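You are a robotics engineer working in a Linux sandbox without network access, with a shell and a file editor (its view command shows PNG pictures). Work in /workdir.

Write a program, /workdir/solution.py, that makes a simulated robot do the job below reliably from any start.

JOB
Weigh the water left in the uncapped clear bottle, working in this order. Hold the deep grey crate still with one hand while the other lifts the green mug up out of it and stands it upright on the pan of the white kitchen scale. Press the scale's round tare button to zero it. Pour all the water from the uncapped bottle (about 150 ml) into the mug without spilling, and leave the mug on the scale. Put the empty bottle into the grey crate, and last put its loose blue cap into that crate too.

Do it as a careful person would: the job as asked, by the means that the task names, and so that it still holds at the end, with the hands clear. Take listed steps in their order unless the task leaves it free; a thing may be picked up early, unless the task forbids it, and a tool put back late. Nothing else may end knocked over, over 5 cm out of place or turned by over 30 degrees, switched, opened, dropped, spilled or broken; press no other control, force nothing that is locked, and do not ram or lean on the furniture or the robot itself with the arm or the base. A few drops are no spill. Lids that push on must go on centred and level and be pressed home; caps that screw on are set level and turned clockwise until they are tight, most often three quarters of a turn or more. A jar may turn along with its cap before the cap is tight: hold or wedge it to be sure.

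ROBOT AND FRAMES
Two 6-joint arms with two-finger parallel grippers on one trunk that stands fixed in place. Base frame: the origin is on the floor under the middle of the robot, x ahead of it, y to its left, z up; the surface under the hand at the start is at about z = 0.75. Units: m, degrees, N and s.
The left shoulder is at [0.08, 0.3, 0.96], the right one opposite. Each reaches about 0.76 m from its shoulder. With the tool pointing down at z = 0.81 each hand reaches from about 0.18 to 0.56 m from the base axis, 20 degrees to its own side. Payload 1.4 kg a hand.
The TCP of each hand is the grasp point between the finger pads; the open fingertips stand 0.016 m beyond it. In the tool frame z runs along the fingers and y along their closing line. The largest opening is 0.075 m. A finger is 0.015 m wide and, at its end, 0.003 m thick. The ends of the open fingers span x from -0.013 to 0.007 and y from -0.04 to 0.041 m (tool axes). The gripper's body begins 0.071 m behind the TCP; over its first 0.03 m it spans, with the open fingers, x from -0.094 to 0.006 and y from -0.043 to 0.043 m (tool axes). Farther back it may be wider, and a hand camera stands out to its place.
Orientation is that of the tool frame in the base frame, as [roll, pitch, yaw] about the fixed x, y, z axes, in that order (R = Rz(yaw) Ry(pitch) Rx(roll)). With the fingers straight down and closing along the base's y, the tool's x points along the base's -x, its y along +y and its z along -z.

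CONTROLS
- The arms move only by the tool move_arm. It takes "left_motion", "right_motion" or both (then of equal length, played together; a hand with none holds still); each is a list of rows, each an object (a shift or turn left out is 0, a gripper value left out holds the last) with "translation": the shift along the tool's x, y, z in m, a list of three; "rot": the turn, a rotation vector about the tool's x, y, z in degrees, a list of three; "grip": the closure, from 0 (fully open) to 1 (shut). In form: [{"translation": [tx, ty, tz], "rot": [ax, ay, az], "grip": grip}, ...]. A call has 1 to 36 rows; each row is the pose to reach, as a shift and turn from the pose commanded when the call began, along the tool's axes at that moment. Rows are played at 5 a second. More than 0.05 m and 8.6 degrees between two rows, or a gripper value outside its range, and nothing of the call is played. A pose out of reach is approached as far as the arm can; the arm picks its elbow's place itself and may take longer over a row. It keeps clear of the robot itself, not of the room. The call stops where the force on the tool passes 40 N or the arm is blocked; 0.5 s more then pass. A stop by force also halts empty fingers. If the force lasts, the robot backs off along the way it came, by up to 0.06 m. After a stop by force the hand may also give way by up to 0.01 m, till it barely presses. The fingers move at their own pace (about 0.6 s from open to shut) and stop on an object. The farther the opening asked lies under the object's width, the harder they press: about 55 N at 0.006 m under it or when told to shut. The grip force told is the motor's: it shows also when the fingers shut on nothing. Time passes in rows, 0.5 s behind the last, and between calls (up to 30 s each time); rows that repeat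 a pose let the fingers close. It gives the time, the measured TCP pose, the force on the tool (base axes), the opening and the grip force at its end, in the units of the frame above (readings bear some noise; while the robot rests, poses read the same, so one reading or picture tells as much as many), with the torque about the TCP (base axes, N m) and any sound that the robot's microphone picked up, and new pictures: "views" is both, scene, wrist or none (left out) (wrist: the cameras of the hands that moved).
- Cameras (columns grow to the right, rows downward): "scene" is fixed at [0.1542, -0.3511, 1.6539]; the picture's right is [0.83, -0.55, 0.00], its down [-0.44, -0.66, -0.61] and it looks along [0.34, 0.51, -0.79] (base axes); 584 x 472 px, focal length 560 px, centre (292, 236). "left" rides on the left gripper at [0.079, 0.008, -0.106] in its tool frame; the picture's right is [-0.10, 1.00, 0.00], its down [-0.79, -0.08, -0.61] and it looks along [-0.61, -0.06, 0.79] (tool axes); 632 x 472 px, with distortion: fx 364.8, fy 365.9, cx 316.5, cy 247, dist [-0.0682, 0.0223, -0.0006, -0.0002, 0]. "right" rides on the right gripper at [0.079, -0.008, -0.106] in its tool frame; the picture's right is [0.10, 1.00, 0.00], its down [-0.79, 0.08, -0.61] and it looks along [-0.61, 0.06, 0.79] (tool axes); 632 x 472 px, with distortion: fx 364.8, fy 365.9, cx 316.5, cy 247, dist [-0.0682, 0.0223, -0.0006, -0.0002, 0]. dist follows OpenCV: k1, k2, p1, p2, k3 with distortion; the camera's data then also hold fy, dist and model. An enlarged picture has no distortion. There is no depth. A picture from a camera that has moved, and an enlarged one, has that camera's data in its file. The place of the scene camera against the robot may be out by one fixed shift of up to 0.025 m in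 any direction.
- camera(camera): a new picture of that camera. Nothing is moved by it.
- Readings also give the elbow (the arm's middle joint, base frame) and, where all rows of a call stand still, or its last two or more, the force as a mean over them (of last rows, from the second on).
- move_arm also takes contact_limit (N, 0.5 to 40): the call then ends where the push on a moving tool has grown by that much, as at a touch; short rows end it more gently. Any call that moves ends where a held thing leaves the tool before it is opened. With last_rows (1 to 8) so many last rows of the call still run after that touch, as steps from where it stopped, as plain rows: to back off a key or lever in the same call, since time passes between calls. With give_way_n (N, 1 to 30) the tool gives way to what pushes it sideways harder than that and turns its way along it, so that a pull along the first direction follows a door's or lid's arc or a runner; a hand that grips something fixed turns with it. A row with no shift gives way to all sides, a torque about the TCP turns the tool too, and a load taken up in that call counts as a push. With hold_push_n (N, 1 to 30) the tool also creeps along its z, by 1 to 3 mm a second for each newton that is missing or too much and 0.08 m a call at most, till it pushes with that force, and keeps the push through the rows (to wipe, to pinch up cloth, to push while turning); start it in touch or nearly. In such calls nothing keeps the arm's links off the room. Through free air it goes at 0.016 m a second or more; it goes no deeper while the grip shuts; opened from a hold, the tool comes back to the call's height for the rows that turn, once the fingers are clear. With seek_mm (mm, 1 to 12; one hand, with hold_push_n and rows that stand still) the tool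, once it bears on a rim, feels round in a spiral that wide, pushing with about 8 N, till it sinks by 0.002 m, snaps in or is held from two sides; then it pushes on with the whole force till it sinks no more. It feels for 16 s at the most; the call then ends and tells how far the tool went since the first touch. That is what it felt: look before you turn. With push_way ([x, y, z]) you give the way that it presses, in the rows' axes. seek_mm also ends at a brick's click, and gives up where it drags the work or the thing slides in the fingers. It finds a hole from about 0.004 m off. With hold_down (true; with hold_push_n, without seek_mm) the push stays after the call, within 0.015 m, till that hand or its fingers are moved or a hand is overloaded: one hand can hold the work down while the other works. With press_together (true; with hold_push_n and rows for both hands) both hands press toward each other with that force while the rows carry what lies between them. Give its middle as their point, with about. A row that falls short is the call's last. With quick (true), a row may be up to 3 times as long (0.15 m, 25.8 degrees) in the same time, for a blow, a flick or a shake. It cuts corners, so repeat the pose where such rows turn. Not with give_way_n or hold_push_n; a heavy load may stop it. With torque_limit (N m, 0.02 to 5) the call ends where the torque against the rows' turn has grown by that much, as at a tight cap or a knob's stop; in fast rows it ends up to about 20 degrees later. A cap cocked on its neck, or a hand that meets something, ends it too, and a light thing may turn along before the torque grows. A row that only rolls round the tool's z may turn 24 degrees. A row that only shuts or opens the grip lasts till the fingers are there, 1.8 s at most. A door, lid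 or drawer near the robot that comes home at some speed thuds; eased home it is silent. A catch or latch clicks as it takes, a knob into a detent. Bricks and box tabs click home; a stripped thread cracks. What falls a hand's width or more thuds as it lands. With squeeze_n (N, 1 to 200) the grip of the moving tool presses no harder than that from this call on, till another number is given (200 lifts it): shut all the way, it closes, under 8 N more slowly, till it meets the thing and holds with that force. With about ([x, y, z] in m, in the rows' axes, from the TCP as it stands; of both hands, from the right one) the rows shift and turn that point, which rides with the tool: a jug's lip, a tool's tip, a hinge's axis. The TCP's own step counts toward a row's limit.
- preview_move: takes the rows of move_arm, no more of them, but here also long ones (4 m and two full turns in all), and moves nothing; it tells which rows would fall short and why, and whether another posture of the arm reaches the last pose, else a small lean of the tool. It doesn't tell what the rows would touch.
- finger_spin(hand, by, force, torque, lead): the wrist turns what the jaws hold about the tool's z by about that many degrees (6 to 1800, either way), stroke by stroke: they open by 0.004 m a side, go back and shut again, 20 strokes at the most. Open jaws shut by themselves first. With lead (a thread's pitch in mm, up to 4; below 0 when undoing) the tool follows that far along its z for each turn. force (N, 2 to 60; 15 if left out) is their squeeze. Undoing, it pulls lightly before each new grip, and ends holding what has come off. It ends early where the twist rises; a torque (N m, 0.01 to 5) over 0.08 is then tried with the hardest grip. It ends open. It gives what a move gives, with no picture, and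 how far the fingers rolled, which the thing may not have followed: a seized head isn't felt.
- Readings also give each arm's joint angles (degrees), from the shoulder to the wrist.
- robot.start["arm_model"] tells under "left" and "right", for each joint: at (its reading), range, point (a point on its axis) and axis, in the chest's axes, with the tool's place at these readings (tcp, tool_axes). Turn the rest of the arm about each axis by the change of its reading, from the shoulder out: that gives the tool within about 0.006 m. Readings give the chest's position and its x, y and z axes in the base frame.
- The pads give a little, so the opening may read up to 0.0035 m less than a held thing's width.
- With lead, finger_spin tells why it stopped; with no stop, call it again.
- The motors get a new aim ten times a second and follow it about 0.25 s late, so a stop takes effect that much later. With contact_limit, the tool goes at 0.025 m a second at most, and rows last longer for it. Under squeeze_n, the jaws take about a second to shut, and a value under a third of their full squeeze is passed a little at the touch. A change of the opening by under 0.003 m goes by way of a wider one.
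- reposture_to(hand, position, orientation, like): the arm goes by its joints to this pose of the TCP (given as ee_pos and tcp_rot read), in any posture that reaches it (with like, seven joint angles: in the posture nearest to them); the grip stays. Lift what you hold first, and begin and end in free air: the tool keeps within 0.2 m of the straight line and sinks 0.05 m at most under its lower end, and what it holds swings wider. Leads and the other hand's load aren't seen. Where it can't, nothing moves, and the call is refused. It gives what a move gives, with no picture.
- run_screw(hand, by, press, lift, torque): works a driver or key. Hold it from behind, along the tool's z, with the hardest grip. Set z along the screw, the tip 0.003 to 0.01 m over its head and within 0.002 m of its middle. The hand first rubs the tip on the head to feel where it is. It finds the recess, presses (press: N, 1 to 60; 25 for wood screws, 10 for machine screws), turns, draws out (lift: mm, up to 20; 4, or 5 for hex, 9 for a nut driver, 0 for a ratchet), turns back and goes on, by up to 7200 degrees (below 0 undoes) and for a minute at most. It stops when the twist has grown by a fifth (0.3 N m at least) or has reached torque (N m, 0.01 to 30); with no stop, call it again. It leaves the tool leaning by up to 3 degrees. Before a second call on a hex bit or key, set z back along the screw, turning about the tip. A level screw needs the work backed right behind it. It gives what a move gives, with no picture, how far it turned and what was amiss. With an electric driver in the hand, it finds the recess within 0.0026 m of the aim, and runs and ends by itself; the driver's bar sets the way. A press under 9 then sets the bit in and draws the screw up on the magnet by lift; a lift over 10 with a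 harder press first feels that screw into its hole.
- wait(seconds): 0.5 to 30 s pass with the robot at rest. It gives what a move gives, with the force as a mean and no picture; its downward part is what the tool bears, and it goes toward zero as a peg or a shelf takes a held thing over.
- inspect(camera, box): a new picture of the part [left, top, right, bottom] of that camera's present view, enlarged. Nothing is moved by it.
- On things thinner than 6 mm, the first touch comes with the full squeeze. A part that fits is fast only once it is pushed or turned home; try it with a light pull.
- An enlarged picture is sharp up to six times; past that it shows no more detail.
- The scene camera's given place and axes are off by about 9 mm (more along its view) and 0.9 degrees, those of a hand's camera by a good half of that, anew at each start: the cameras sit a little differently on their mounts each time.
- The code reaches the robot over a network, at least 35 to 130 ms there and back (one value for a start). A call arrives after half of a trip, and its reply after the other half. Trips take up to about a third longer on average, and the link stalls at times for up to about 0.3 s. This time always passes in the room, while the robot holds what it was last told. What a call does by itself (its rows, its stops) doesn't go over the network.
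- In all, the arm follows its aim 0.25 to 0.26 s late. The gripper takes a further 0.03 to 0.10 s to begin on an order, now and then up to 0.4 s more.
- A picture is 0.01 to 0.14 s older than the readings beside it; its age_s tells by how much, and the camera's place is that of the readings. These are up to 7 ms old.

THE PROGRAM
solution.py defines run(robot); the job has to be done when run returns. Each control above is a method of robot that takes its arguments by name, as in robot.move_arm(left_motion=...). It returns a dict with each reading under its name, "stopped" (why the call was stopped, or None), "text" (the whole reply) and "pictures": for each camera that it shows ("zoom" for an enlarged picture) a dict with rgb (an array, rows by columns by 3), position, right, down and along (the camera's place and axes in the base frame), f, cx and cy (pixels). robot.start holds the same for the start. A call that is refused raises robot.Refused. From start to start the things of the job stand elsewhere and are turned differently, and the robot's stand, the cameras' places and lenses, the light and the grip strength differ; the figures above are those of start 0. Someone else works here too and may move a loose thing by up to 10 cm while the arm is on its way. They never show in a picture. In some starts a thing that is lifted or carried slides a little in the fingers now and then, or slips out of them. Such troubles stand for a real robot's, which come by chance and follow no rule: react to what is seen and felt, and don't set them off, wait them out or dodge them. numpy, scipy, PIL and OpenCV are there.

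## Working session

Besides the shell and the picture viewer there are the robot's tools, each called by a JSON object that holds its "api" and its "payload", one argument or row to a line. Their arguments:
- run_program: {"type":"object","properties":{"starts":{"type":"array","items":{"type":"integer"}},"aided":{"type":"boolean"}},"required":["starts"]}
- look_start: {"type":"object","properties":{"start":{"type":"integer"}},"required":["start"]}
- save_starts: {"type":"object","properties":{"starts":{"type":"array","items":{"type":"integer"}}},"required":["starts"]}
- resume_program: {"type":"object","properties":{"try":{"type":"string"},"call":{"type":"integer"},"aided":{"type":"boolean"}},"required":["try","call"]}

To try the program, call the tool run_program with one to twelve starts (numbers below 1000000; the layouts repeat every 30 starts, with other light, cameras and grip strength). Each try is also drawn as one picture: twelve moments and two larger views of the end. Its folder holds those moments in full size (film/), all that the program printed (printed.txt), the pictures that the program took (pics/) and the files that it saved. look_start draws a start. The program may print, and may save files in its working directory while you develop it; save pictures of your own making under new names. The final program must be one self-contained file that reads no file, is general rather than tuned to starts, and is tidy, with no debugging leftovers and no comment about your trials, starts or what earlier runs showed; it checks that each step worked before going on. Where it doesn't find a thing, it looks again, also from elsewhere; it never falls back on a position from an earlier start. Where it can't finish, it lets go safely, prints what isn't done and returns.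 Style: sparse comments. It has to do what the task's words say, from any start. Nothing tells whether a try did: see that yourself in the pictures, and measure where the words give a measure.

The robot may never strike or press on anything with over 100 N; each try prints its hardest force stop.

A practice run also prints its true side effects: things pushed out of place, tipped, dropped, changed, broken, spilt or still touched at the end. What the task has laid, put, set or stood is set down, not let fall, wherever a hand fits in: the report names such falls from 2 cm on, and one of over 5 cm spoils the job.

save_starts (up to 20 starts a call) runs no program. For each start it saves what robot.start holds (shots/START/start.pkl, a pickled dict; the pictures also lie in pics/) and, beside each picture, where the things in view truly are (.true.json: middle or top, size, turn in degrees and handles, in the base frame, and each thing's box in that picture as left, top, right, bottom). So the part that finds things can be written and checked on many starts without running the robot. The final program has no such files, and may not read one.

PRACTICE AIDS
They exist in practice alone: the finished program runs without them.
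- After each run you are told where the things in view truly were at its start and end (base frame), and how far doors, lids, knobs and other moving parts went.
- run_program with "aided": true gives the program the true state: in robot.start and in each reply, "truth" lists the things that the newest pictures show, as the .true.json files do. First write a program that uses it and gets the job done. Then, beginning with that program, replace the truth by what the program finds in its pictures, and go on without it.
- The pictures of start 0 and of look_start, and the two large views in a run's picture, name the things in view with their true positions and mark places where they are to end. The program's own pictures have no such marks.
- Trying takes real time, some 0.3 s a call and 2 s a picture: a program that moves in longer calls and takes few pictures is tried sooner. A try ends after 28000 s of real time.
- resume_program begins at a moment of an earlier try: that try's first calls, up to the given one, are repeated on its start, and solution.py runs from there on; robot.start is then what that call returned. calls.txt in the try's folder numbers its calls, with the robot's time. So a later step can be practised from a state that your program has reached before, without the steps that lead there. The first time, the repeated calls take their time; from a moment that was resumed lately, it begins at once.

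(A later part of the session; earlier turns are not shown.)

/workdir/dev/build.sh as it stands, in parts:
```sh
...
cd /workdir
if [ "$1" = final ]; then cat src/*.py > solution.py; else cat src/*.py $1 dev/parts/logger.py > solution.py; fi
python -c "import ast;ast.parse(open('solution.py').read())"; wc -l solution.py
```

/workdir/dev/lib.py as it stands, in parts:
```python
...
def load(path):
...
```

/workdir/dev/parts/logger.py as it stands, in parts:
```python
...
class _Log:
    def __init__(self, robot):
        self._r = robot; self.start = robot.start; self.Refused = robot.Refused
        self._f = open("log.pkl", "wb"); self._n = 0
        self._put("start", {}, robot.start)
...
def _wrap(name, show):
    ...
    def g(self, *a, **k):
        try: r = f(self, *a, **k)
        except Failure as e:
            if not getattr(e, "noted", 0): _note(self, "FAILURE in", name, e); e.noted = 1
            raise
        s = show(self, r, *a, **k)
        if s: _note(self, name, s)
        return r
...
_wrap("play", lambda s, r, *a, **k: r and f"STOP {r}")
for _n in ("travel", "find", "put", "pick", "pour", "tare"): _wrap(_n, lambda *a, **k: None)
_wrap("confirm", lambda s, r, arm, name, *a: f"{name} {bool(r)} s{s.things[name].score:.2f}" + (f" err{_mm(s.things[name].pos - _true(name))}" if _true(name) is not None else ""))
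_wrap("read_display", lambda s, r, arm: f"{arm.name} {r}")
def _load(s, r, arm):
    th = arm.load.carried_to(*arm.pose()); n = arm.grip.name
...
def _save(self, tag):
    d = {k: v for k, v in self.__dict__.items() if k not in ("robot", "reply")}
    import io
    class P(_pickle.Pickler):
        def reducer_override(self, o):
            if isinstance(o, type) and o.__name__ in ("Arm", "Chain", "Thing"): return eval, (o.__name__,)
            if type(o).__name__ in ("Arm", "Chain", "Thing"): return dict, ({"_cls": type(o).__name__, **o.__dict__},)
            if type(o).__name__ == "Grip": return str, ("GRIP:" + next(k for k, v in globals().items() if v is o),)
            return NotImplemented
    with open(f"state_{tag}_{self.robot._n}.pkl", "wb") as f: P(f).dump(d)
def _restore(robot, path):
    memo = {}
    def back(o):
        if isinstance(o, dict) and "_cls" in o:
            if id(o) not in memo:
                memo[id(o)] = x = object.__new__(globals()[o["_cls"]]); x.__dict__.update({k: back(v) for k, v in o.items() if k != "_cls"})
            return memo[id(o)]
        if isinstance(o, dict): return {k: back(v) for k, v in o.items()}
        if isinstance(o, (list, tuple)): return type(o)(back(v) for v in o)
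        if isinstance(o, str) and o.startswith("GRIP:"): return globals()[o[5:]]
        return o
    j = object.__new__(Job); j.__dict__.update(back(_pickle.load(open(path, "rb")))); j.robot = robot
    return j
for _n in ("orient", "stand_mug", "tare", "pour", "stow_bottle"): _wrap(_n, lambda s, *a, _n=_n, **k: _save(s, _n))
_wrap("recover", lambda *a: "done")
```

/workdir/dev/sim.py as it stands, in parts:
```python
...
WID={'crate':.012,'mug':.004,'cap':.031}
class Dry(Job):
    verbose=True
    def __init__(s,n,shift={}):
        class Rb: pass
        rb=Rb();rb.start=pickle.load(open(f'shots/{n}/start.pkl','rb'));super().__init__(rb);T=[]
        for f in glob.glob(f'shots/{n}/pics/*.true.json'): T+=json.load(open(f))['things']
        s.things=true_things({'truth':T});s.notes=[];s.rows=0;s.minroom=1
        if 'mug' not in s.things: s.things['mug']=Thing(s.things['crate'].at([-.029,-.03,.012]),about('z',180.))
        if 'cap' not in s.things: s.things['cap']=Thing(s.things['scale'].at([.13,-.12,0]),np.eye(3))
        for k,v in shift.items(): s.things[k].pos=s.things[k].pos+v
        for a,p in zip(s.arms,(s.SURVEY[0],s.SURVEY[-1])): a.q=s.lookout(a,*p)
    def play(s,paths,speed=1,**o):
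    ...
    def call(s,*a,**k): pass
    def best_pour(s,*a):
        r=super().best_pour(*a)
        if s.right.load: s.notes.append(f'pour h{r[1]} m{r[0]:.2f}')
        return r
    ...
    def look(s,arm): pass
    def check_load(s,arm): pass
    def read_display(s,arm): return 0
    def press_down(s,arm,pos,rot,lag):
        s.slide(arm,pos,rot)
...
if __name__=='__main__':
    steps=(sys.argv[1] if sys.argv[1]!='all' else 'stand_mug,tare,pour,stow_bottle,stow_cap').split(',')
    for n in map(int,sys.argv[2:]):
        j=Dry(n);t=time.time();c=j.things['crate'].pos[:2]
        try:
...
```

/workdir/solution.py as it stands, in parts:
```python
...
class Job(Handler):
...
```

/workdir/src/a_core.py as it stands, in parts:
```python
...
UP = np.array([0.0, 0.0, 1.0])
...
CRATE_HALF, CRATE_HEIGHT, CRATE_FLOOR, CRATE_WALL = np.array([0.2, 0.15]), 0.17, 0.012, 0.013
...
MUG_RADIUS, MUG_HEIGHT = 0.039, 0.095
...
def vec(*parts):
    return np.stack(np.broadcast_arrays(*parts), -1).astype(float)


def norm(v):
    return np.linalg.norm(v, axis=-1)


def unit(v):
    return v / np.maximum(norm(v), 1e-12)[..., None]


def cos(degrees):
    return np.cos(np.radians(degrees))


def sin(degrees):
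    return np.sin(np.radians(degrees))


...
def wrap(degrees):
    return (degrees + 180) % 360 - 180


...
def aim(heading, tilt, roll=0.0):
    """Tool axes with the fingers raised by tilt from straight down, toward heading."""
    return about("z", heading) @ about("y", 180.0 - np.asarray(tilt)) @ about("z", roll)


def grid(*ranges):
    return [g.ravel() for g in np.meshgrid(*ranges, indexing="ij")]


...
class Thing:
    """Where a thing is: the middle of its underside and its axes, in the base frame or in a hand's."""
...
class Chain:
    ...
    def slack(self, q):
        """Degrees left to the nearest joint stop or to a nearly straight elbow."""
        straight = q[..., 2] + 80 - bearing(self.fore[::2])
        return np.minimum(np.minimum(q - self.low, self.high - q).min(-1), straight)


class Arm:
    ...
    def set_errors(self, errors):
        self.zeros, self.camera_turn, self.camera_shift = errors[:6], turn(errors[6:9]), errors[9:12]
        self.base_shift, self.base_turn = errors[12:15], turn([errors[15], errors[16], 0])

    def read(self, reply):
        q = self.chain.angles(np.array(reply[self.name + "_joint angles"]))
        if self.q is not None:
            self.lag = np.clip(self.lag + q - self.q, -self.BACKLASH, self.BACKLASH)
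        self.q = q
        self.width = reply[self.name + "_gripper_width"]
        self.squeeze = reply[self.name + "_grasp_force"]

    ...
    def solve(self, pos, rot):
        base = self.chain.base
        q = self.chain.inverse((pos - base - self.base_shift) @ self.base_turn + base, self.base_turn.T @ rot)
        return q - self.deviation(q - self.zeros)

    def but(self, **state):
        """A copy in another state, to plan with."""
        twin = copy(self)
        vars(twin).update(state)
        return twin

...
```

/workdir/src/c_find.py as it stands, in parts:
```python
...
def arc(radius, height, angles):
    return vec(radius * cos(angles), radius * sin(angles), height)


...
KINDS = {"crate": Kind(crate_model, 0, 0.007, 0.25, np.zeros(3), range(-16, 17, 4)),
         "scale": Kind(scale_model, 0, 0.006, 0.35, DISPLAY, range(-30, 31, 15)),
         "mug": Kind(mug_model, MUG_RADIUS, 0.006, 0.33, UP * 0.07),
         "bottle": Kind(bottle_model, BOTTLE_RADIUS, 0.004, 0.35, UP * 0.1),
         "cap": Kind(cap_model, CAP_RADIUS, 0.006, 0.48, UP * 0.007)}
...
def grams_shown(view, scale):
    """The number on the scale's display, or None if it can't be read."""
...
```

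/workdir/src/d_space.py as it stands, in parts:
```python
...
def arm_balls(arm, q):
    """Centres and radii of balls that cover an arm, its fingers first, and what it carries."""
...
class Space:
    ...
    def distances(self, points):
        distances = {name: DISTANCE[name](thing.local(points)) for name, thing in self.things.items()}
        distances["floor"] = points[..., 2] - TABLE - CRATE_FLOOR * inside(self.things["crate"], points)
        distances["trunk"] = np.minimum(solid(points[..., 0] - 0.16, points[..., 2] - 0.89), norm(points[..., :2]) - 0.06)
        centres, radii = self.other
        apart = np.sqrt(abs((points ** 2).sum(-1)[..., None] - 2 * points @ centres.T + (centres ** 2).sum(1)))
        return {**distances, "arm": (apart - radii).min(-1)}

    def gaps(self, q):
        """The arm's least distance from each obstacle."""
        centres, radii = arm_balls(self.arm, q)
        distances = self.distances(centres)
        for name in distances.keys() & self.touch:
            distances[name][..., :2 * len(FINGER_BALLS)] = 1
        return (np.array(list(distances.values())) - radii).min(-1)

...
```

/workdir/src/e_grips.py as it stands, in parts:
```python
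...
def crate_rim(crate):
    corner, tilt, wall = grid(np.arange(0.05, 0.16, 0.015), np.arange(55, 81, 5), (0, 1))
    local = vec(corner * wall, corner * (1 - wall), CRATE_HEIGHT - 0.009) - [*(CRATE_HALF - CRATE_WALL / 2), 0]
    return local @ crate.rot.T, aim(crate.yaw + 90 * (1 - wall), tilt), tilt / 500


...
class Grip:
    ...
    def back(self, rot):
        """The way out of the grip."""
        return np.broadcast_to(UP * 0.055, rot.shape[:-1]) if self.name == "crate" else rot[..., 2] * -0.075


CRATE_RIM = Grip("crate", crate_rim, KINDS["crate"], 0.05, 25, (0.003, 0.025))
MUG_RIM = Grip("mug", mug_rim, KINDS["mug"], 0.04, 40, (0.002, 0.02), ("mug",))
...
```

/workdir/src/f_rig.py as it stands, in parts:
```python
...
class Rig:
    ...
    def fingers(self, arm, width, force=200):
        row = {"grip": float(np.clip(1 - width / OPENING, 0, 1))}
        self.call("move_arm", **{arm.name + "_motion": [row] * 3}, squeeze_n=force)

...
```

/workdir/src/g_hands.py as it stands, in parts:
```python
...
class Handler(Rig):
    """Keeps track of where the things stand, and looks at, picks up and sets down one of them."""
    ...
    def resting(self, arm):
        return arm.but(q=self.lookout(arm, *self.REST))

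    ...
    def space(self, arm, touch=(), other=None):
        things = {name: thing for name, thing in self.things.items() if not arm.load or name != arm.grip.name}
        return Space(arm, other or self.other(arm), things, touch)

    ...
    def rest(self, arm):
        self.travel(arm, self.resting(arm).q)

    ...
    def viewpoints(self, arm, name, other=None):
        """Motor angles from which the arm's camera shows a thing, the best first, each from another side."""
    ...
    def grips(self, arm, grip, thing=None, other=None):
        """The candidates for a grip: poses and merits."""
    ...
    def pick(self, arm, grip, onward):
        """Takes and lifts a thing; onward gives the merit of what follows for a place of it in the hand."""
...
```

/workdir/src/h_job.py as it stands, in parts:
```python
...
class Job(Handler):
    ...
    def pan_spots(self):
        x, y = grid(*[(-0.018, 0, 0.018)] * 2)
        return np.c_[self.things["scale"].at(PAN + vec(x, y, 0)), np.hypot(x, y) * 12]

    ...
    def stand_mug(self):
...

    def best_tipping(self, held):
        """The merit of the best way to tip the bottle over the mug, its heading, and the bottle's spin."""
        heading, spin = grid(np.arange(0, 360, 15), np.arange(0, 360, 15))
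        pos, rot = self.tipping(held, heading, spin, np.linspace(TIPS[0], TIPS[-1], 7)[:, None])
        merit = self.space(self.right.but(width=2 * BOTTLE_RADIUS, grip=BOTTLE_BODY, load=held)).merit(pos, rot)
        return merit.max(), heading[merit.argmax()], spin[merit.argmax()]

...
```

```bash
cd /workdir; python - <<'EOF'
s=open('dev/sim.py').read()
s=s.replace("def __init__(s,n,shift={}):","def __init__(s,n,seed=None,shift={}):")
s=s.replace("        for a,p in zip(s.arms,(s.SURVEY[0]","""        if seed is not None:
            X=sorted(glob.glob('runs/0*/x.pkl'));x=pickle.load(open(X[(seed*7+n)%len(X)],'rb'));rng=np.random.default_rng(seed+n)
            for a,e in zip(s.arms,x.reshape(2,-1)): a.set_errors(e*a.SPREAD)
            for t in s.things.values(): t.pos=t.pos+vec(*rng.normal(size=2)*.002,0)
        for a,p in zip(s.arms,(s.SURVEY[0]""")
s=s.replace("best_pour","best_tipping").replace("def check_load(s,arm): pass","def check_load(s,arm): return True").replace("def read_display(s,arm): return 0","def read_display(s,arm):\n        s.notes.append(f'vp{len(list(s.viewpoints(arm,\"scale\")))}');s.rest(arm);return 0")
s=s.replace("'stand_mug,tare,pour,stow_bottle,stow_cap'","'stand_mug,tare,pour,weigh,stow_bottle,stow_cap'")
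s=s.replace("for n in map(int,sys.argv[2:]):\n        j=Dry(n);","for n in map(int,sys.argv[3:]):\n        j=Dry(n,int(sys.argv[2]));")
s=s.replace("class Dry(Job):","imprint=lambda *a:None\nJob.pick.__globals__['imprint']=imprint\nclass Dry(Job):")
open('dev/sim.py','w').write(s)
s=open('dev/parts/logger.py').read()
s=s.replace('if k not in ("robot", "reply")}','if k not in ("robot", "reply", "label", "steps")}')
s=s.replace('j = object.__new__(Job); j.__dict__.update(back(_pickle.load(open(path, "rb")))); j.robot = robot','j = object.__new__(Job); _i = Handler.__init__; Handler.__init__ = lambda *a: None; Job.__init__(j, robot); Handler.__init__ = _i\n    j.__dict__.update(back(_pickle.load(open(path, "rb")))); j.robot = robot')
s=s.replace('_wrap("recover", lambda *a: "done")','_wrap("free", lambda s, r, arm: arm.name)\n_wrap("abandon", lambda s, r, arm: arm.name)\n_g0 = grams_shown\n_ZOOMS = []\ndef grams_shown(view, scale):\n    r = _g0(view, scale); _ZOOMS.append(r); return r\n_wrap("read_display", lambda s, r, arm: (str(_ZOOMS), _ZOOMS.clear())[0])')
s=s.replace('_wrap("read_display", lambda s, r, arm: f"{arm.name} {r}")\n','')
s=s.replace('_wrap("travel"','_wrap("travel"').replace('for _n in ("travel", "find", "put", "pick", "pour", "tare"):','for _n in ("travel", "find", "put", "pick", "pour", "tare", "work"):')
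open('dev/parts/logger.py','w').write(s)
EOF
(python -m dev.sim all 1 0 1 2 3 4 5 6 7 8 9 > /tmp/s1.txt 2>&1 &  python -m dev.sim all 1 10 11 12 13 14 15 16 17 18 19 > /tmp/s2.txt 2>&1; wait); cat /tmp/s1.txt /tmp/s2.txt | sed 's/_rim//g;s/_button//g;s/bottle_//g;s/_sides//g' | cut -c1-520
```

```text
0 [0.5107 0.2816] 16s rows1015 r:crate h0 t65 m0.7 | l:mug h-30 t30 m1.0 | put [0.48 0.01] h10 t30 arm10 | l:tare h-103 t30 m1.0 | vp4 | r:body h60 t75 m1.0 | pour h120 m0.94 | put [ 0.48 -0.17] h20 t75 floor27 | vp4 | r:neck h-20 t65 m1.0 | put [0.38 0.2 ] h70 t65 crate44 | r:cap h70 t40 m0.5 | put [ 0.4  -0.17] h30 t40 floor28 | l:cap h-50 t25 m1.0 | put [0.55 0.27] h-30 t25 crate58
1 [0.5104 0.279 ] 16s rows1015 r:crate h0 t65 m0.7 | l:mug h-30 t30 m1.0 | put [0.48 0.  ] h10 t30 arm13 | l:tare h-63 t30 m1.0 | vp4 | r:body h0 t75 m1.0 | pour h120 m0.94 | put [ 0.4  -0.17] h57 t75 floor27 | vp4 | r:neck h30 t65 m1.0 | put [0.38 0.2 ] h70 t65 crate44 | r:cap h-10 t25 m0.4 | put [ 0.4  -0.17] h80 t25 scale52 | l:cap h-60 t25 m1.0 | put [0.55 0.26] h-30 t25 crate58
2 [0.5141 0.2749] 16s rows998 r:crate h0 t65 m0.7 | l:mug h-30 t30 m1.0 | put [0.48 0.01] h10 t30 arm9 | l:tare h-33 t30 m1.0 | vp4 | r:body h10 t75 m1.0 | pour h120 m0.94 | put [ 0.4  -0.17] h51 t75 floor27 | vp4 | r:neck h60 t65 m1.0 | put [0.39 0.2 ] h70 t65 crate44 | r:cap h70 t40 m0.1 | put [ 0.4  -0.17] h30 t40 floor28 | l:cap h-50 t25 m1.0 | put [0.56 0.26] h-30 t25 crate58
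3 [0.5087 0.2297] 17s rows1052 r:crate h0 t65 m0.7 | l:mug h-40 t30 m1.0 | put [ 0.48 -0.04] h-0 t30 arm7 | l:tare h-31 t40 m1.0 | vp4 | r:body h-10 t75 m1.0 | pour h120 m0.94 | put [ 0.4  -0.22] h50 t75 floor27 | vp4 | r:neck h0 t55 m1.0 | put [0.38 0.15] h60 t55 crate46 | r:cap h70 t35 m0.7 | put [ 0.4  -0.22] h-60 t35 scale39 | l:cap h-60 t35 m1.0 | put [0.55 0.21] h-30 t35 floor41
4 [0.5124 0.2754] 18s rows1002 r:crate h1 t65 m0.7 | l:mug h-30 t30 m1.0 | put [0.48 0.01] h20 t30 arm9 | l:tare h-52 t30 m1.0 | vp4 | r:body h20 t75 m1.0 | pour h120 m0.94 | put [ 0.44 -0.17] h42 t75 floor27 | vp4 | r:neck h20 t65 m1.0 | put [0.38 0.19] h70 t65 crate43 | r:cap h70 t40 m0.6 | put [ 0.4  -0.17] h30 t40 floor28 | l:cap h-60 t25 m1.0 | put [0.56 0.26] h-30 t25 crate57
5 [0.4691 0.2826] 16s rows1003 r:crate h0 t65 m0.7 | l:mug h-40 t30 m1.0 | put [ 0.44 -0.01] h-0 t30 arm18 | l:tare h-62 t30 m1.0 | vp4 | r:body h20 t75 m1.0 | pour h120 m0.94 | put [ 0.38 -0.17] h58 t75 floor27 | vp4 | r:neck h0 t60 m1.0 | put [0.34 0.2 ] h70 t60 crate49 | r:cap h-10 t15 m0.8 | put [ 0.34 -0.17] h80 t15 mug36 | l:cap h-70 t20 m1.0 | put [0.47 0.27] h-40 t20 crate47
6 [0.51   0.1806] 16s rows1016 r:crate h0 t70 m0.2 | l:mug h-40 t35 m1.0 | put [ 0.5  -0.09] h-0 t35 arm7 | r:tare h93 t20 m1.0 | vp4 | r:body h40 t75 m1.0 | pour h90 m0.94 | put [ 0.4  -0.27] h-33 t75 floor27 | vp4 | r:neck h-10 t55 m1.0 | put [0.38 0.13] h30 t55 crate46 | r:cap h-20 t20 m0.8 | put [ 0.4  -0.27] h70 t20 scale47 | l:cap h-60 t45 m0.6 | put [0.6  0.23] h0 t45 floor15
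7 [0.5065 0.2273] 18s rows1012 r:crate h0 t65 m0.7 | l:mug h-30 t30 m1.0 | put [ 0.48 -0.04] h10 t30 arm7 | l:tare h-43 t30 m1.0 | vp4 | r:body h10 t75 m1.0 | pour h105 m0.94 | put [ 0.44 -0.22] h46 t75 floor27 | vp4 | r:neck h70 t55 m1.0 | put [0.38 0.15] h70 t55 crate51 | r:cap h-20 t25 m0.9 | put [ 0.39 -0.22] h70 t25 scale50 | l:cap h-60 t35 m1.0 | put [0.55 0.21] h-30 t35 floor41
8 [0.4644 0.2295] 14s rows1003 r:crate h89 t65 m0.7 | l:mug h-40 t25 m1.0 | put [ 0.46 -0.04] h10 t25 arm9 | r:tare h33 t30 m1.0 | vp4 | r:body h70 t65 m0.4 | pour h120 m0.94 | put [ 0.39 -0.22] h71 t65 floor42 | vp4 | r:neck h-20 t55 m1.0 | put [0.38 0.15] h60 t55 crate47 | r:cap h-80 t0 m1.0 | put [ 0.34 -0.19] h-90 t0 scale32 | l:cap h-90 t25 m1.0 | put [0.51 0.21] h-30 t25 bottle51
9 [0.5078 0.1785] 18s rows1045 r:crate h0 t65 m0.7 | l:mug h-30 t35 m1.0 | put [ 0.5  -0.09] h-0 t35 arm5 | l:tare h-107 t20 m1.0 | vp4 | r:body h40 t75 m1.0 | pour h105 m0.94 | put [ 0.4  -0.27] h-32 t75 floor27 | vp4 | r:neck h40 t55 m1.0 | put [0.38 0.13] h30 t55 crate46 | r:cap h-20 t20 m0.9 | put [ 0.4  -0.27] h70 t20 scale47 | l:cap h-60 t40 m1.0 | put [0.55 0.13] h-40 t40 floor28
10 [0.5601 0.2827] 17s rows1006 r:crate h0 t70 m0.2 | l:mug h-40 t35 m1.0 | put [0.53 0.01] h10 t35 arm9 | l:tare h-51 t40 m1.0 | vp4 | r:body h20 t75 m1.0 | pour h105 m0.94 | put [ 0.45 -0.17] h-6 t75 floor27 | vp4 | r:neck h-10 t70 m1.0 | put [0.43 0.2 ] h60 t70 crate29 | r:cap h30 t40 m0.1 | put [ 0.45 -0.17] h-10 t40 floor28 | l:cap h-60 t35 m1.0 | put [0.6  0.27] h-30 t35 floor41
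11 [0.51   0.2321] 18s rows1060 r:crate h0 t65 m0.7 | l:mug h-40 t35 m1.0 | put [ 0.5  -0.04] h-0 t35 arm5 | l:tare h-113 t30 m1.0 | vp4 | r:body h60 t75 m1.0 | pour h105 m0.94 | put [ 0.44 -0.22] h-22 t75 floor27 | vp4 | r:neck h0 t55 m1.0 | put [0.38 0.15] h60 t55 crate46 | r:cap h70 t40 m0.7 | put [ 0.4  -0.22] h-60 t40 floor28 | l:cap h-60 t35 m1.0 | put [0.55 0.22] h-30 t35 floor41
12 [0.4637 0.1738] 15s rows1012 r:crate h0 t65 m0.6 | l:mug h-30 t30 m1.0 | put [ 0.43 -0.09] h10 t30 arm12 | l:tare h-103 t30 m1.0 | vp3 | r:body h50 t75 m1.0 | pour h105 m0.94 | put [ 0.43 -0.27] h41 t75 floor27 | vp3 | r:neck h10 t55 m1.0 | put [0.38 0.13] h70 t55 crate30 | r:cap h-30 t10 m0.9 | put [ 0.35 -0.27] h60 t10 scale36 | l:cap h-60 t40 m1.0 | put [0.55 0.13] h-40 t40 floor28
13 [0.5114 0.278 ] 16s rows1005 r:crate h0 t65 m0.7 | l:mug h-30 t30 m1.0 | put [0.48 0.  ] h10 t30 arm8 | l:tare h-43 t30 m1.0 | vp4 | r:body h10 t75 m1.0 | pour h105 m0.94 | put [ 0.39 -0.18] h54 t75 floor27 | vp4 | r:neck h40 t65 m1.0 | put [0.38 0.2 ] h70 t65 crate44 | r:cap h-10 t30 m0.5 | put [ 0.39 -0.18] h80 t30 floor53 | l:cap h-60 t30 m1.0 | put [0.55 0.26] h-30 t30 floor53
14 [0.5071 0.2781] 17s rows996 r:crate h0 t65 m0.7 | l:mug h-30 t30 m1.0 | put [0.48 0.01] h10 t30 arm14 | l:tare h-51 t50 m1.0 | vp4 | r:body h60 t75 m1.0 | pour h120 m0.94 | put [ 0.44 -0.17] h-8 t75 floor27 | vp4 | r:neck h50 t65 m1.0 | put [0.38 0.2 ] h70 t65 crate44 | r:cap h70 t40 m0.4 | put [ 0.4  -0.17] h30 t40 floor28 | l:cap h-60 t25 m1.0 | put [0.55 0.26] h-30 t25 crate58
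15 [0.5088 0.2313] 16s rows1065 r:crate h0 t65 m0.7 | l:mug h-30 t30 m1.0 | put [ 0.48 -0.04] h10 t30 arm6 | r:tare h-51 t40 m1.0 | vp4 | r:body h-30 t75 m1.0 | pour h90 m0.94 | put [ 0.44 -0.22] h-17 t75 floor27 | vp4 | r:neck h70 t55 m1.0 | put [0.38 0.15] h60 t55 crate46 | r:cap h70 t35 m0.8 | put [ 0.4  -0.22] h-60 t35 scale39 | l:cap h-60 t35 m1.0 | put [0.55 0.22] h-30 t35 floor41
16 [0.4622 0.1807] 16s rows1037 r:crate h0 t65 m0.5 | l:mug h-40 t35 m1.0 | put [ 0.45 -0.09] h-0 t35 arm12 | r:tare h103 t20 m1.0 | vp4 | r:body h40 t75 m1.0 | pour h105 m0.94 | put [ 0.43 -0.27] h39 t75 floor27 | vp4 | r:neck h10 t55 m1.0 | put [0.38 0.13] h80 t55 crate35 | r:cap h-70 t0 m1.0 | put [ 0.35 -0.27] h80 t0 scale31 | l:cap h-60 t40 m1.0 | put [0.55 0.13] h-40 t40 floor28
17 [0.5591 0.1777] 2s rows38 r:crate h90 t55 m0.7 | FAIL the left hand has no way to the mug
18 [0.4653 0.231 ] 17s rows999 r:crate h-1 t65 m0.5 | l:mug h-40 t30 m1.0 | put [ 0.43 -0.04] h10 t30 arm17 | r:tare h63 t30 m1.0 | vp4 | r:body h60 t75 m1.0 | pour h120 m0.94 | put [ 0.39 -0.22] h52 t75 floor27 | vp4 | r:neck h20 t55 m1.0 | put [0.38 0.15] h60 t55 crate47 | r:cap h-80 t0 m1.0 | put [ 0.35 -0.22] h10 t0 scale41 | l:cap h-60 t30 m1.0 | put [0.51 0.25] h-20 t30 crate50
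19 [0.5093 0.2324] 16s rows1049 r:crate h0 t65 m0.7 | l:mug h-40 t35 m1.0 | put [ 0.5  -0.04] h-0 t35 arm8 | l:tare h-112 t10 m1.0 | vp4 | r:body h40 t75 m1.0 | pour h105 m0.94 | put [ 0.4  -0.22] h51 t75 floor27 | vp4 | r:neck h-40 t60 m1.0 | put [0.38 0.15] h70 t60 crate49 | r:cap h70 t40 m0.6 | put [ 0.4  -0.22] h-60 t40 floor28 | l:cap h-60 t35 m1.0 | put [0.55 0.22] h-30 t35 floor41
```

```bash
cd /workdir; cat > dev/t23.py <<'EOF'
from dev.sim import *
def wide(mug):
    heading, tilt, side = grid(np.arange(-90, 91, 10), np.arange(25, 61, 5), (-90, 90))
    by_handle = np.maximum(70 - abs(wrap(heading + side - mug.yaw)), 0)
    return arc(MUG_RADIUS - 0.004, MUG_HEIGHT - 0.012, heading + side), aim(heading, tilt), by_handle / 30 + tilt / 500
G=Grip("mug", wide, KINDS["mug"], 0.04, 40, (0.002, 0.02), ("mug",))
heading, tilt, side = grid(np.arange(-90, 91, 10), np.arange(25, 61, 5), (-90, 90))
for n in (17,6,12,3,10):
    j=Dry(n,1);L,R=j.arms
    print(n,j.things['crate'].pos[:2],j.things['mug'].pos[:2])
    for arm,oth in((L,R),(R,L)):
        m=j.grips(arm,G,other=j.resting(oth))[2]
        p=np.max([j.grips(arm,G,Thing(s[:3],j.things['mug'].rot),j.resting(oth))[2]-s[3] for s in j.pan_spots()],0)
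        print('  ',arm.name,'pick',' '.join('%d:%.1f(h%d)'%(t,m[tilt==t].max(),heading[tilt==t][m[tilt==t].argmax()]) for t in range(25,61,5)))
        print('  ',arm.name,'put ',' '.join('%d:%.1f(h%d)'%(t,p[tilt==t].max(),heading[tilt==t][p[tilt==t].argmax()]) for t in range(25,61,5)))
EOF
python -m dev.t23
```

```text
17 [0.5591 0.1777] [0.535  0.1518]
   left pick 25:-0.4(h0) 30:0.9(h-30) 35:0.6(h-30) 40:-inf(h-90) 45:-inf(h-90) 50:-inf(h-90) 55:-inf(h-90) 60:-inf(h-90)
   left put  25:-inf(h-90) 30:-inf(h-90) 35:-inf(h-90) 40:0.6(h-20) 45:0.9(h-10) 50:0.9(h-10) 55:0.9(h-20) 60:0.9(h-10)
   right pick 25:-inf(h-90) 30:-inf(h-90) 35:-inf(h-90) 40:-inf(h-90) 45:-inf(h-90) 50:-inf(h-90) 55:-inf(h-90) 60:-inf(h-90)
   right put  25:0.9(h-20) 30:0.9(h-20) 35:0.9(h-20) 40:0.9(h-20) 45:0.9(h-20) 50:0.9(h-20) 55:0.9(h-20) 60:0.9(h-10)
6 [0.51   0.1806] [0.4801 0.148 ]
   left pick 25:0.9(h-40) 30:0.9(h-40) 35:0.5(h-40) 40:-0.8(h-40) 45:-inf(h-90) 50:-inf(h-90) 55:-inf(h-90) 60:-inf(h-90)
   left put  25:-0.1(h-10) 30:0.7(h-20) 35:0.9(h-20) 40:0.9(h-10) 45:0.9(h-20) 50:0.9(h-20) 55:0.9(h-20) 60:0.9(h-10)
   right pick 25:-inf(h-90) 30:-inf(h-90) 35:-inf(h-90) 40:-inf(h-90) 45:-inf(h-90) 50:-inf(h-90) 55:-inf(h-90) 60:-inf(h-90)
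   right put  25:0.9(h-20) 30:0.9(h-20) 35:0.9(h-20) 40:0.9(h-20) 45:0.9(h-20) 50:0.9(h-20) 55:0.9(h-20) 60:0.9(h-10)
12 [0.4637 0.1738] [0.4336 0.1508]
   left pick 25:0.9(h-30) 30:0.8(h-30) 35:0.2(h-30) 40:-inf(h-90) 45:-inf(h-90) 50:-inf(h-90) 55:-inf(h-90) 60:-inf(h-90)
   left put  25:0.7(h-20) 30:0.9(h-20) 35:0.9(h-20) 40:0.9(h-20) 45:0.9(h-20) 50:0.9(h-20) 55:0.9(h-20) 60:0.9(h-10)
   right pick 25:-inf(h-90) 30:-inf(h-90) 35:-inf(h-90) 40:-inf(h-90) 45:-inf(h-90) 50:-inf(h-90) 55:-inf(h-90) 60:-inf(h-90)
   right put  25:0.9(h-20) 30:0.9(h-20) 35:0.9(h-20) 40:0.9(h-20) 45:0.9(h-20) 50:0.9(h-20) 55:0.9(h-20) 60:0.9(h10)
3 [0.5087 0.2297] [0.4777 0.2   ]
   left pick 25:0.9(h-40) 30:0.8(h-40) 35:0.3(h-40) 40:-inf(h-90) 45:-inf(h-90) 50:-inf(h-90) 55:-inf(h-90) 60:-inf(h-90)
   left put  25:0.9(h-10) 30:0.9(h-20) 35:0.9(h-20) 40:0.9(h-20) 45:0.9(h-20) 50:0.9(h-20) 55:0.9(h-20) 60:0.9(h-10)
   right pick 25:-inf(h-90) 30:-inf(h-90) 35:-inf(h-90) 40:-inf(h-90) 45:-inf(h-90) 50:-inf(h-90) 55:-inf(h-90) 60:-inf(h-90)
   right put  25:0.9(h-20) 30:0.9(h-20) 35:0.9(h-20) 40:0.9(h-20) 45:0.9(h-20) 50:0.9(h-20) 55:0.9(h-20) 60:0.9(h-10)
10 [0.5601 0.2827] [0.5304 0.2489]
   left pick 25:0.7(h-20) 30:0.8(h-30) 35:0.6(h-40) 40:-0.7(h-40) 45:-inf(h-90) 50:-inf(h-90) 55:-inf(h-90) 60:-inf(h-90)
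   left put  25:0.6(h-10) 30:0.9(h-10) 35:0.9(h-20) 40:0.9(h-20) 45:0.9(h-20) 50:0.9(h-20) 55:0.9(h-20) 60:0.9(h-10)
   right pick 25:-inf(h-90) 30:-inf(h-90) 35:-inf(h-90) 40:-inf(h-90) 45:-inf(h-90) 50:-inf(h-90) 55:-inf(h-90) 60:-inf(h-90)
   right put  25:0.6(h10) 30:0.9(h10) 35:0.9(h-20) 40:0.9(h-20) 45:0.9(h-20) 50:0.9(h-20) 55:0.9(h-20) 60:0.9(h10)
```

```bash
cd /workdir; python - <<'EOF'
def sub(path, old, new):
    s=open(path).read(); assert s.count(old)==1,(path,old,s.count(old)); open(path,'w').write(s.replace(old,new))
e='src/e_grips.py'
sub(e,'''        """The way out of the grip."""
        return np.broadcast_to(UP * 0.055, rot.shape[:-1]) if self.name == "crate" else rot[..., 2] * -0.075
''','''        """The way out of the grip: off a rim mostly upward, otherwise back along the fingers."""
        if self.name in ("crate", "mug"):
            return UP * 0.06 - unit(rot[..., 2] * [1, 1, 0]) * (0.025 if self.name == "mug" else 0)
        return rot[..., 2] * -0.075
''')
EOF
python -m dev.t23 | grep -v right
cat > dev/t24.py <<'EOF'
from dev.sim import *
class D(Dry):
    def press_down(s,arm,pos,rot,lag):
        super().press_down(arm,pos,rot,lag)
        (c1,r1),(c2,r2)=[arm_balls(a.but(load=None),a.q) for a in s.arms]
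        Dm=norm(c1[:,None]-c2[None])-r1[:,None]-r2[None]
        for k in np.argsort(Dm.ravel())[:2]:
            i,j=np.unravel_index(k,Dm.shape);s.notes.append(f"{i}-{j} {Dm[i,j]*1000:.0f} {c1[i].round(2)} {c2[j].round(2)}")
for n in map(int,sys.argv[1:]):
    j=D(n,1)
    try: j.stand_mug()
    except Failure as e: j.notes.append(str(e))
    print(n,j.things['crate'].pos[:2].round(2),' | '.join(j.notes))
EOF
python -m dev.t24 0 3 6 10 17 8 12 5
```

```text
17 [0.5591 0.1777] [0.535  0.1518]
   left pick 25:-0.5(h0) 30:0.9(h-30) 35:0.9(h-30) 40:0.6(h-30) 45:0.1(h-30) 50:-0.2(h-30) 55:-0.2(h-30) 60:-0.1(h-30)
   left put  25:-inf(h-90) 30:-inf(h-90) 35:-inf(h-90) 40:0.7(h-20) 45:0.9(h-10) 50:0.9(h-10) 55:0.9(h-20) 60:0.9(h-10)
6 [0.51   0.1806] [0.4801 0.148 ]
   left pick 25:0.9(h-40) 30:0.9(h-40) 35:0.8(h-40) 40:0.5(h-40) 45:0.1(h-40) 50:-0.1(h-40) 55:-0.1(h-40) 60:-0.1(h-40)
   left put  25:-0.1(h-10) 30:0.7(h-20) 35:0.9(h-20) 40:0.9(h-20) 45:0.9(h-20) 50:0.9(h-20) 55:0.9(h-20) 60:0.9(h-10)
12 [0.4637 0.1738] [0.4336 0.1508]
   left pick 25:0.9(h-30) 30:0.9(h-30) 35:0.7(h-30) 40:0.2(h-30) 45:-0.6(h-30) 50:-1.8(h-60) 55:-1.9(h-60) 60:-0.8(h-30)
   left put  25:0.7(h-20) 30:0.9(h-20) 35:0.9(h-20) 40:0.9(h-20) 45:0.9(h-20) 50:0.9(h-20) 55:0.9(h-20) 60:0.9(h-10)
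3 [0.5087 0.2297] [0.4777 0.2   ]
   left pick 25:0.9(h-40) 30:0.9(h-30) 35:0.7(h-30) 40:0.4(h-40) 45:-0.2(h-40) 50:-0.4(h-40) 55:-0.5(h-40) 60:-0.4(h-40)
   left put  25:0.9(h-10) 30:0.9(h-20) 35:0.9(h-20) 40:0.9(h-20) 45:0.9(h-20) 50:0.9(h-20) 55:0.9(h-20) 60:0.9(h-10)
10 [0.5601 0.2827] [0.5304 0.2489]
   left pick 25:0.7(h-20) 30:0.9(h-30) 35:0.8(h-40) 40:0.6(h-40) 45:0.2(h-40) 50:0.0(h-40) 55:-0.0(h-40) 60:0.0(h-40)
   left put  25:0.6(h-10) 30:0.9(h-10) 35:0.9(h-20) 40:0.9(h-20) 45:0.9(h-20) 50:0.9(h-20) 55:0.9(h-20) 60:0.9(h-10)
0 [0.51 0.28] r:crate_rim h0 t65 m0.7 | l:mug_rim h-30 t30 m1.0 | put [0.48 0.01] h10 t30 arm10 | 31-36 22 [0.27 0.14 1.17] [0.26 0.14 1.08] | 32-36 25 [0.31 0.11 1.15] [0.26 0.14 1.08]
3 [0.51 0.23] r:crate_rim h0 t65 m0.7 | l:mug_rim h-30 t35 m1.0 | put [ 0.5  -0.04] h-0 t35 arm6 | 31-36 18 [0.28 0.12 1.16] [0.26 0.08 1.08] | 32-36 20 [0.32 0.09 1.14] [0.26 0.08 1.08]
6 [0.51 0.18] r:crate_rim h0 t70 m0.2 | l:mug_rim h-40 t40 m1.0 | put [ 0.5  -0.09] h-0 t40 arm10 | 32-37 22 [0.31 0.05 1.13] [0.27 0.06 1.05] | 31-37 25 [0.28 0.09 1.15] [0.27 0.06 1.05]
10 [0.56 0.28] r:crate_rim h0 t70 m0.2 | l:mug_rim h-40 t35 m1.0 | put [0.53 0.01] h10 t35 arm9 | 32-36 21 [0.34 0.11 1.14] [0.3  0.13 1.07] | 31-36 21 [0.3  0.14 1.16] [0.3  0.13 1.07]
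17 [0.56 0.18] r:crate_rim h90 t55 m0.7 | l:mug_rim h-30 t40 m1.0 | EARLY | put [ 0.53 -0.11] h-20 t40 crate34 | 35-8 230 [ 0.44 -0.03  1.06] [ 0.31 -0.27  1.14] | 36-8 237 [ 0.48 -0.06  1.07] [ 0.31 -0.27  1.14]
8 [0.46 0.23] r:crate_rim h89 t65 m0.7 | l:mug_rim h-40 t25 m1.0 | put [ 0.46 -0.04] h10 t25 arm9 | 32-37 21 [0.32 0.08 1.15] [0.28 0.06 1.06] | 33-37 21 [0.35 0.05 1.13] [0.28 0.06 1.06]
12 [0.46 0.17] r:crate_rim h0 t65 m0.6 | l:mug_rim h-30 t30 m1.0 | put [ 0.43 -0.09] h10 t30 arm12 | 31-36 24 [0.25 0.08 1.15] [0.22 0.03 1.08] | 32-36 25 [0.28 0.04 1.14] [0.22 0.03 1.08]
5 [0.47 0.28] r:crate_rim h0 t65 m0.7 | l:mug_rim h-40 t30 m1.0 | put [ 0.44 -0.01] h-0 t30 arm18 | 29-36 30 [0.16 0.22 1.12] [0.23 0.14 1.08] | 29-37 31 [0.16 0.22 1.12] [0.24 0.17 1.05]
```

```bash
cd /workdir; cat > dev/t25.py <<'EOF'
from dev.sim import *
def rim(crate):
    corner, tilt, wall, depth = grid(np.arange(0.04, 0.13, 0.01), np.arange(55, 86, 5), (0, 1), (0.002,0.005,0.009))
    local = vec(corner * wall, corner * (1 - wall), CRATE_HEIGHT - depth) - [*(CRATE_HALF - CRATE_WALL / 2), 0]
    rim.p=np.c_[corner,tilt,wall,depth]
    return local @ crate.rot.T, aim(crate.yaw + 90 * (1 - wall), tilt), tilt / 500
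G=Grip("crate", rim, None, 0.05, 25, (0.003, 0.025))
for n in (17,6,3):
    j=Dry(n,1);L,R=j.arms
    pos,rot,m=j.grips(R,G,other=j.resting(L));out=[]
    for i in np.nonzero(m>-1)[0]:
        h=R.but(q=R.solve(pos[i],rot[i]),width=CRATE_WALL)
        p=max(j.grips(L,MUG_RIM,Thing(s[:3],j.things['mug'].rot),h)[2].max() for s in j.pan_spots()[::2])
        out.append((p,m[i],*rim.p[i]))
    print(n);print(np.array(sorted(out)[::-1][:8]).round(3))
EOF
python -m dev.t25
```

```text
17
[[-0.459 -0.675  0.07  80.     1.     0.002]
 [  -inf  0.553  0.09  55.     0.     0.002]
 [  -inf  0.553  0.08  55.     0.     0.002]
 [  -inf  0.553  0.07  55.     0.     0.002]
 [  -inf  0.553  0.06  55.     0.     0.002]
 [  -inf  0.553  0.05  55.     0.     0.002]
 [  -inf  0.553  0.09  55.     1.     0.002]
 [  -inf  0.553  0.08  55.     1.     0.002]]
6
[[ 0.914 -0.709  0.08  80.     1.     0.002]
 [ 0.912 -0.675  0.07  80.     1.     0.002]
 [ 0.85  -0.744  0.07  75.     1.     0.009]
 [ 0.827 -0.684  0.09  80.     1.     0.002]
 [ 0.782 -0.713  0.08  75.     1.     0.009]
 [ 0.717 -0.404  0.07  75.     1.     0.005]
 [ 0.697 -0.69   0.05  75.     1.     0.002]
 [ 0.634 -0.834  0.04  70.     1.     0.002]]
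3
[[ 0.93  -0.675  0.07  80.     1.     0.002]
 [ 0.93  -0.744  0.07  75.     1.     0.009]
 [ 0.929 -0.709  0.08  80.     1.     0.002]
 [ 0.924 -0.404  0.07  75.     1.     0.005]
 [ 0.92  -0.685  0.09  80.     1.     0.002]
 [ 0.92  -0.713  0.08  75.     1.     0.009]
 [ 0.909  0.046  0.08  75.     1.     0.002]
 [ 0.907 -0.249  0.08  75.     1.     0.005]]
```

```bash
cd /workdir; python - <<'EOF'
def sub(path, old, new):
    s=open(path).read(); assert s.count(old)==1,(path,old,s.count(old)); open(path,'w').write(s.replace(old,new))
e='src/e_grips.py'
sub(e,'''    corner, tilt, wall = grid(np.arange(0.05, 0.16, 0.015), np.arange(55, 81, 5), (0, 1))
    local = vec(corner * wall, corner * (1 - wall), CRATE_HEIGHT - 0.009) - [*(CRATE_HALF - CRATE_WALL / 2), 0]
    return local @ crate.rot.T, aim(crate.yaw + 90 * (1 - wall), tilt), tilt / 500
''','''    """Along either wall at the near right corner, so far from it that the inner finger passes over the other wall."""
    spare, tilt, wall = grid((0, 0.01, 0.025), (60, 68, 73, 77, 80), (0, 1))
    corner = 0.02 + 0.011 * sin(tilt) / cos(tilt) + spare
    local = vec(corner * wall, corner * (1 - wall), CRATE_HEIGHT - 0.005) - [*(CRATE_HALF - CRATE_WALL / 2), 0]
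    return local @ crate.rot.T, aim(crate.yaw + 90 * (1 - wall), tilt), tilt / 500 + 0.1 * (spare == 0)
''')
sub(e,'KINDS["crate"], 0.05, 25, (0.003, 0.025))','KINDS["crate"], 0.046, 25, (0.003, 0.025), ("crate",))')
EOF
(python -m dev.t24 0 3 6 10 17 > /tmp/s1.txt & python -m dev.t24 8 12 5 9 16 >/tmp/s2.txt; wait); cat /tmp/s[12].txt
```

```text
0 [0.51 0.28] r:crate_rim h0 t68 m0.9 | l:mug_rim h-30 t35 m1.0 | put [0.48 0.01] h-0 t35 arm19 | 29-37 31 [0.16 0.22 1.11] [0.24 0.17 1.05] | 30-36 33 [0.2  0.19 1.17] [0.23 0.14 1.08]
3 [0.51 0.23] r:crate_rim h0 t68 m0.9 | l:mug_rim h-40 t40 m1.0 | put [ 0.5  -0.04] h-0 t40 arm19 | 30-37 31 [0.21 0.17 1.15] [0.24 0.12 1.05] | 31-36 34 [0.27 0.12 1.16] [0.22 0.08 1.08]
6 [0.51 0.18] r:crate_rim h0 t68 m0.9 | l:mug_rim h-40 t40 m1.0 | put [ 0.48 -0.09] h-0 t40 arm16 | 35-17 28 [ 0.38 -0.03  1.07] [0.34 0.01 1.01] | 31-37 29 [0.27 0.09 1.15] [0.24 0.07 1.05]
10 [0.56 0.28] r:crate_rim h0 t68 m0.9 | l:mug_rim h-40 t40 m1.0 | put [0.53 0.01] h-0 t40 arm7 | 31-36 19 [0.29 0.15 1.16] [0.27 0.13 1.08] | 32-36 21 [0.33 0.12 1.14] [0.27 0.13 1.08]
17 [0.56 0.18] r:crate_rim h90 t60 m1.0 | l:mug_rim h-30 t40 m1.0 | EARLY | put [ 0.53 -0.11] h-20 t40 crate34 | 35-8 231 [ 0.44 -0.03  1.06] [ 0.31 -0.27  1.14] | 36-8 237 [ 0.48 -0.06  1.07] [ 0.31 -0.27  1.14]
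8 [0.46 0.23] r:crate_rim h89 t68 m0.7 | l:mug_rim h-30 t25 m1.0 | put [ 0.46 -0.04] h20 t25 arm13 | 33-37 25 [0.35 0.05 1.13] [0.28 0.03 1.06] | 32-37 30 [0.31 0.07 1.14] [0.28 0.03 1.06]
12 [0.46 0.17] r:crate_rim h0 t68 m0.3 | l:mug_rim h-30 t35 m1.0 | put [ 0.43 -0.11] h-0 t35 arm18 | 30-37 30 [0.19 0.13 1.14] [0.22 0.06 1.05] | 31-36 30 [0.24 0.08 1.16] [0.2  0.03 1.08]
5 [0.47 0.28] r:crate_rim h90 t68 m0.9 | l:mug_rim h-40 t25 m1.0 | put [ 0.46 -0.03] h-50 t25 crate15 | 32-37 34 [0.34 0.1  1.14] [0.29 0.07 1.06] | 33-37 38 [0.38 0.08 1.13] [0.29 0.07 1.06]
9 [0.51 0.18] r:crate_rim h0 t68 m0.9 | l:mug_rim h-30 t40 m1.0 | put [ 0.5  -0.09] h-0 t40 arm18 | 30-37 30 [0.23 0.14 1.14] [0.24 0.06 1.05] | 31-37 34 [0.28 0.09 1.15] [0.24 0.06 1.05]
16 [0.46 0.18] r:crate_rim h90 t68 m0.9 | l:mug_rim h-40 t35 m1.0 | put [ 0.46 -0.13] h-40 t35 arm13 | 33-37 25 [0.35 0.02 1.1 ] [ 0.28 -0.04  1.06] | 34-37 33 [ 0.38 -0.01  1.09] [ 0.28 -0.04  1.06]
```

```bash
cd /workdir; cat > dev/t25.py <<'EOF'
from dev.sim import *
spare, tilt, wall = grid((0, 0.01, 0.025), (60, 68, 73, 77, 80), (0, 1))
for n,seed in ((17,1),(17,2),(17,3),(10,1),(10,2)):
    j=Dry(n,seed);L,R=j.arms
    pos,rot,m=j.grips(R,CRATE_RIM,other=j.resting(L));out=[]
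    print(n,R.base_shift,L.base_shift)
    for i in np.nonzero((wall==1)&(tilt>65)&(spare<.02))[0]:
        h=R.but(q=R.solve(pos[i],rot[i]),width=CRATE_WALL)
        p=max(j.grips(L,MUG_RIM,Thing(s[:3],j.things['mug'].rot),h)[2].max() for s in j.pan_spots()[::2])
        sp=j.space(h.but(width=.046),('crate',),j.resting(L));g=dict(zip(sp.distances(pos[:1]),sp.gaps(h.q)));k=min(g,key=g.get)
        print('   ',spare[i],tilt[i],'m%.2f p%.2f'%(m[i],p),k,'%.0f'%(g[k]*1000),'slack %.0f'%R.chain.slack(h.q),h.q.round())
EOF
python -m dev.t25
```

```text
17 [0.007  0.0008 0.003 ] [-0.0074 -0.0026  0.0025]
    0.0 68 m0.63 p-inf crate 21 slack 37 [ 58.  23.  24. -12. -51.  31.]
    0.0 73 m0.16 p-inf crate 13 slack 34 [ 58.  25.  27. -24. -54.  25.]
    0.0 77 m-0.62 p-inf crate 5 slack 33 [ 57.  27.  28. -35. -55.  19.]
    0.0 80 m-inf p-0.67 crate 0 slack 34 [ 56.  30.  28. -43. -54.  15.]
    0.01 68 m0.58 p-inf crate 17 slack 38 [ 57.  24.  23. -13. -50.  30.]
    0.01 73 m0.04 p-inf crate 10 slack 35 [ 57.  26.  26. -25. -53.  24.]
    0.01 77 m-0.56 p-inf crate 5 slack 35 [ 56.  28.  27. -35. -53.  19.]
    0.01 80 m-inf p-inf crate 1 slack 35 [ 55.  31.  27. -43. -53.  14.]
17 [-0.0043 -0.001   0.0037] [-0.003  -0.0061 -0.0003]
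    0.0 68 m0.63 p-inf crate 21 slack 37 [ 57.  26.  21.  -9. -51.  30.]
    0.0 73 m0.16 p-inf crate 13 slack 34 [ 57.  27.  24. -21. -54.  24.]
    0.0 77 m-0.62 p-0.67 crate 5 slack 33 [ 56.  30.  25. -31. -55.  19.]
    0.0 80 m-inf p-0.29 crate 0 slack 34 [ 55.  33.  25. -39. -54.  14.]
    0.01 68 m0.58 p-inf crate 17 slack 38 [ 56.  27.  20.  -9. -50.  29.]
    0.01 73 m0.04 p-inf crate 10 slack 35 [ 56.  28.  22. -21. -53.  23.]
    0.01 77 m-0.56 p-inf crate 5 slack 34 [ 55.  31.  24. -31. -54.  18.]
    0.01 80 m-inf p-0.67 crate 1 slack 35 [ 54.  34.  23. -39. -53.  13.]
17 [-0.0186 -0.0035  0.0061] [-0.0037  0.0018  0.0033]
    0.0 68 m0.63 p-inf crate 21 slack 37 [ 55.  28.  19.  -6. -51.  26.]
    0.0 73 m0.16 p-inf crate 13 slack 35 [ 55.  29.  21. -18. -53.  21.]
    0.0 77 m-0.62 p-inf crate 5 slack 34 [ 55.  32.  23. -28. -54.  16.]
    0.0 80 m-inf p-0.51 crate 0 slack 35 [ 54.  35.  22. -36. -53.  11.]
    0.01 68 m0.58 p-inf crate 17 slack 38 [ 54.  29.  17.  -7. -50.  25.]
    0.01 73 m0.04 p-inf crate 10 slack 36 [ 54.  30.  20. -18. -52.  20.]
    0.01 77 m-0.56 p-inf crate 5 slack 35 [ 54.  33.  21. -28. -53.  15.]
    0.01 80 m-inf p-inf crate 1 slack 36 [ 52.  36.  20. -35. -52.  11.]
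10 [-0.0186 -0.0035  0.0061] [-0.0037  0.0018  0.0033]
    0.0 68 m0.63 p-0.15 crate 21 slack 32 [ 62.  45. -12.  12. -56.  33.]
    0.0 73 m0.16 p0.71 crate 13 slack 30 [ 62.  45.  -8.   0. -58.  27.]
    0.0 77 m-0.62 p0.92 crate 5 slack 29 [ 61.  47.  -6. -11. -59.  20.]
    0.0 80 m-inf p0.93 crate 0 slack 28 [ 60.  49.  -6. -19. -60.  15.]
    0.01 68 m0.58 p-0.56 crate 17 slack 33 [ 61.  46. -14.  12. -55.  32.]
    0.01 73 m0.04 p0.59 crate 10 slack 31 [ 61.  46. -10.  -0. -57.  26.]
    0.01 77 m-0.56 p0.93 crate 5 slack 29 [ 60.  48.  -8. -11. -59.  19.]
    0.01 80 m-inf p0.93 crate 1 slack 29 [ 59.  50.  -8. -19. -59.  14.]
10 [0.007  0.0008 0.003 ] [-0.0074 -0.0026  0.0025]
    0.0 68 m0.63 p-0.25 crate 21 slack 32 [ 64.  41.  -7.   7. -56.  38.]
    0.0 73 m0.16 p0.66 crate 13 slack 29 [ 64.  42.  -3.  -6. -59.  31.]
    0.0 77 m-0.62 p0.90 crate 5 slack 28 [ 64.  43.  -1. -17. -60.  25.]
    0.0 80 m-inf p0.93 crate 0 slack 27 [ 62.  45.  -1. -26. -61.  19.]
    0.01 68 m0.58 p-0.67 crate 17 slack 32 [ 63.  42.  -8.   6. -56.  37.]
    0.01 73 m0.04 p0.48 crate 10 slack 30 [ 63.  43.  -4.  -6. -58.  30.]
    0.01 77 m-0.56 p0.93 crate 5 slack 28 [ 63.  44.  -2. -18. -60.  24.]
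    0.01 80 m-inf p0.93 crate 1 slack 28 [ 61.  46.  -2. -26. -60.  18.]
```

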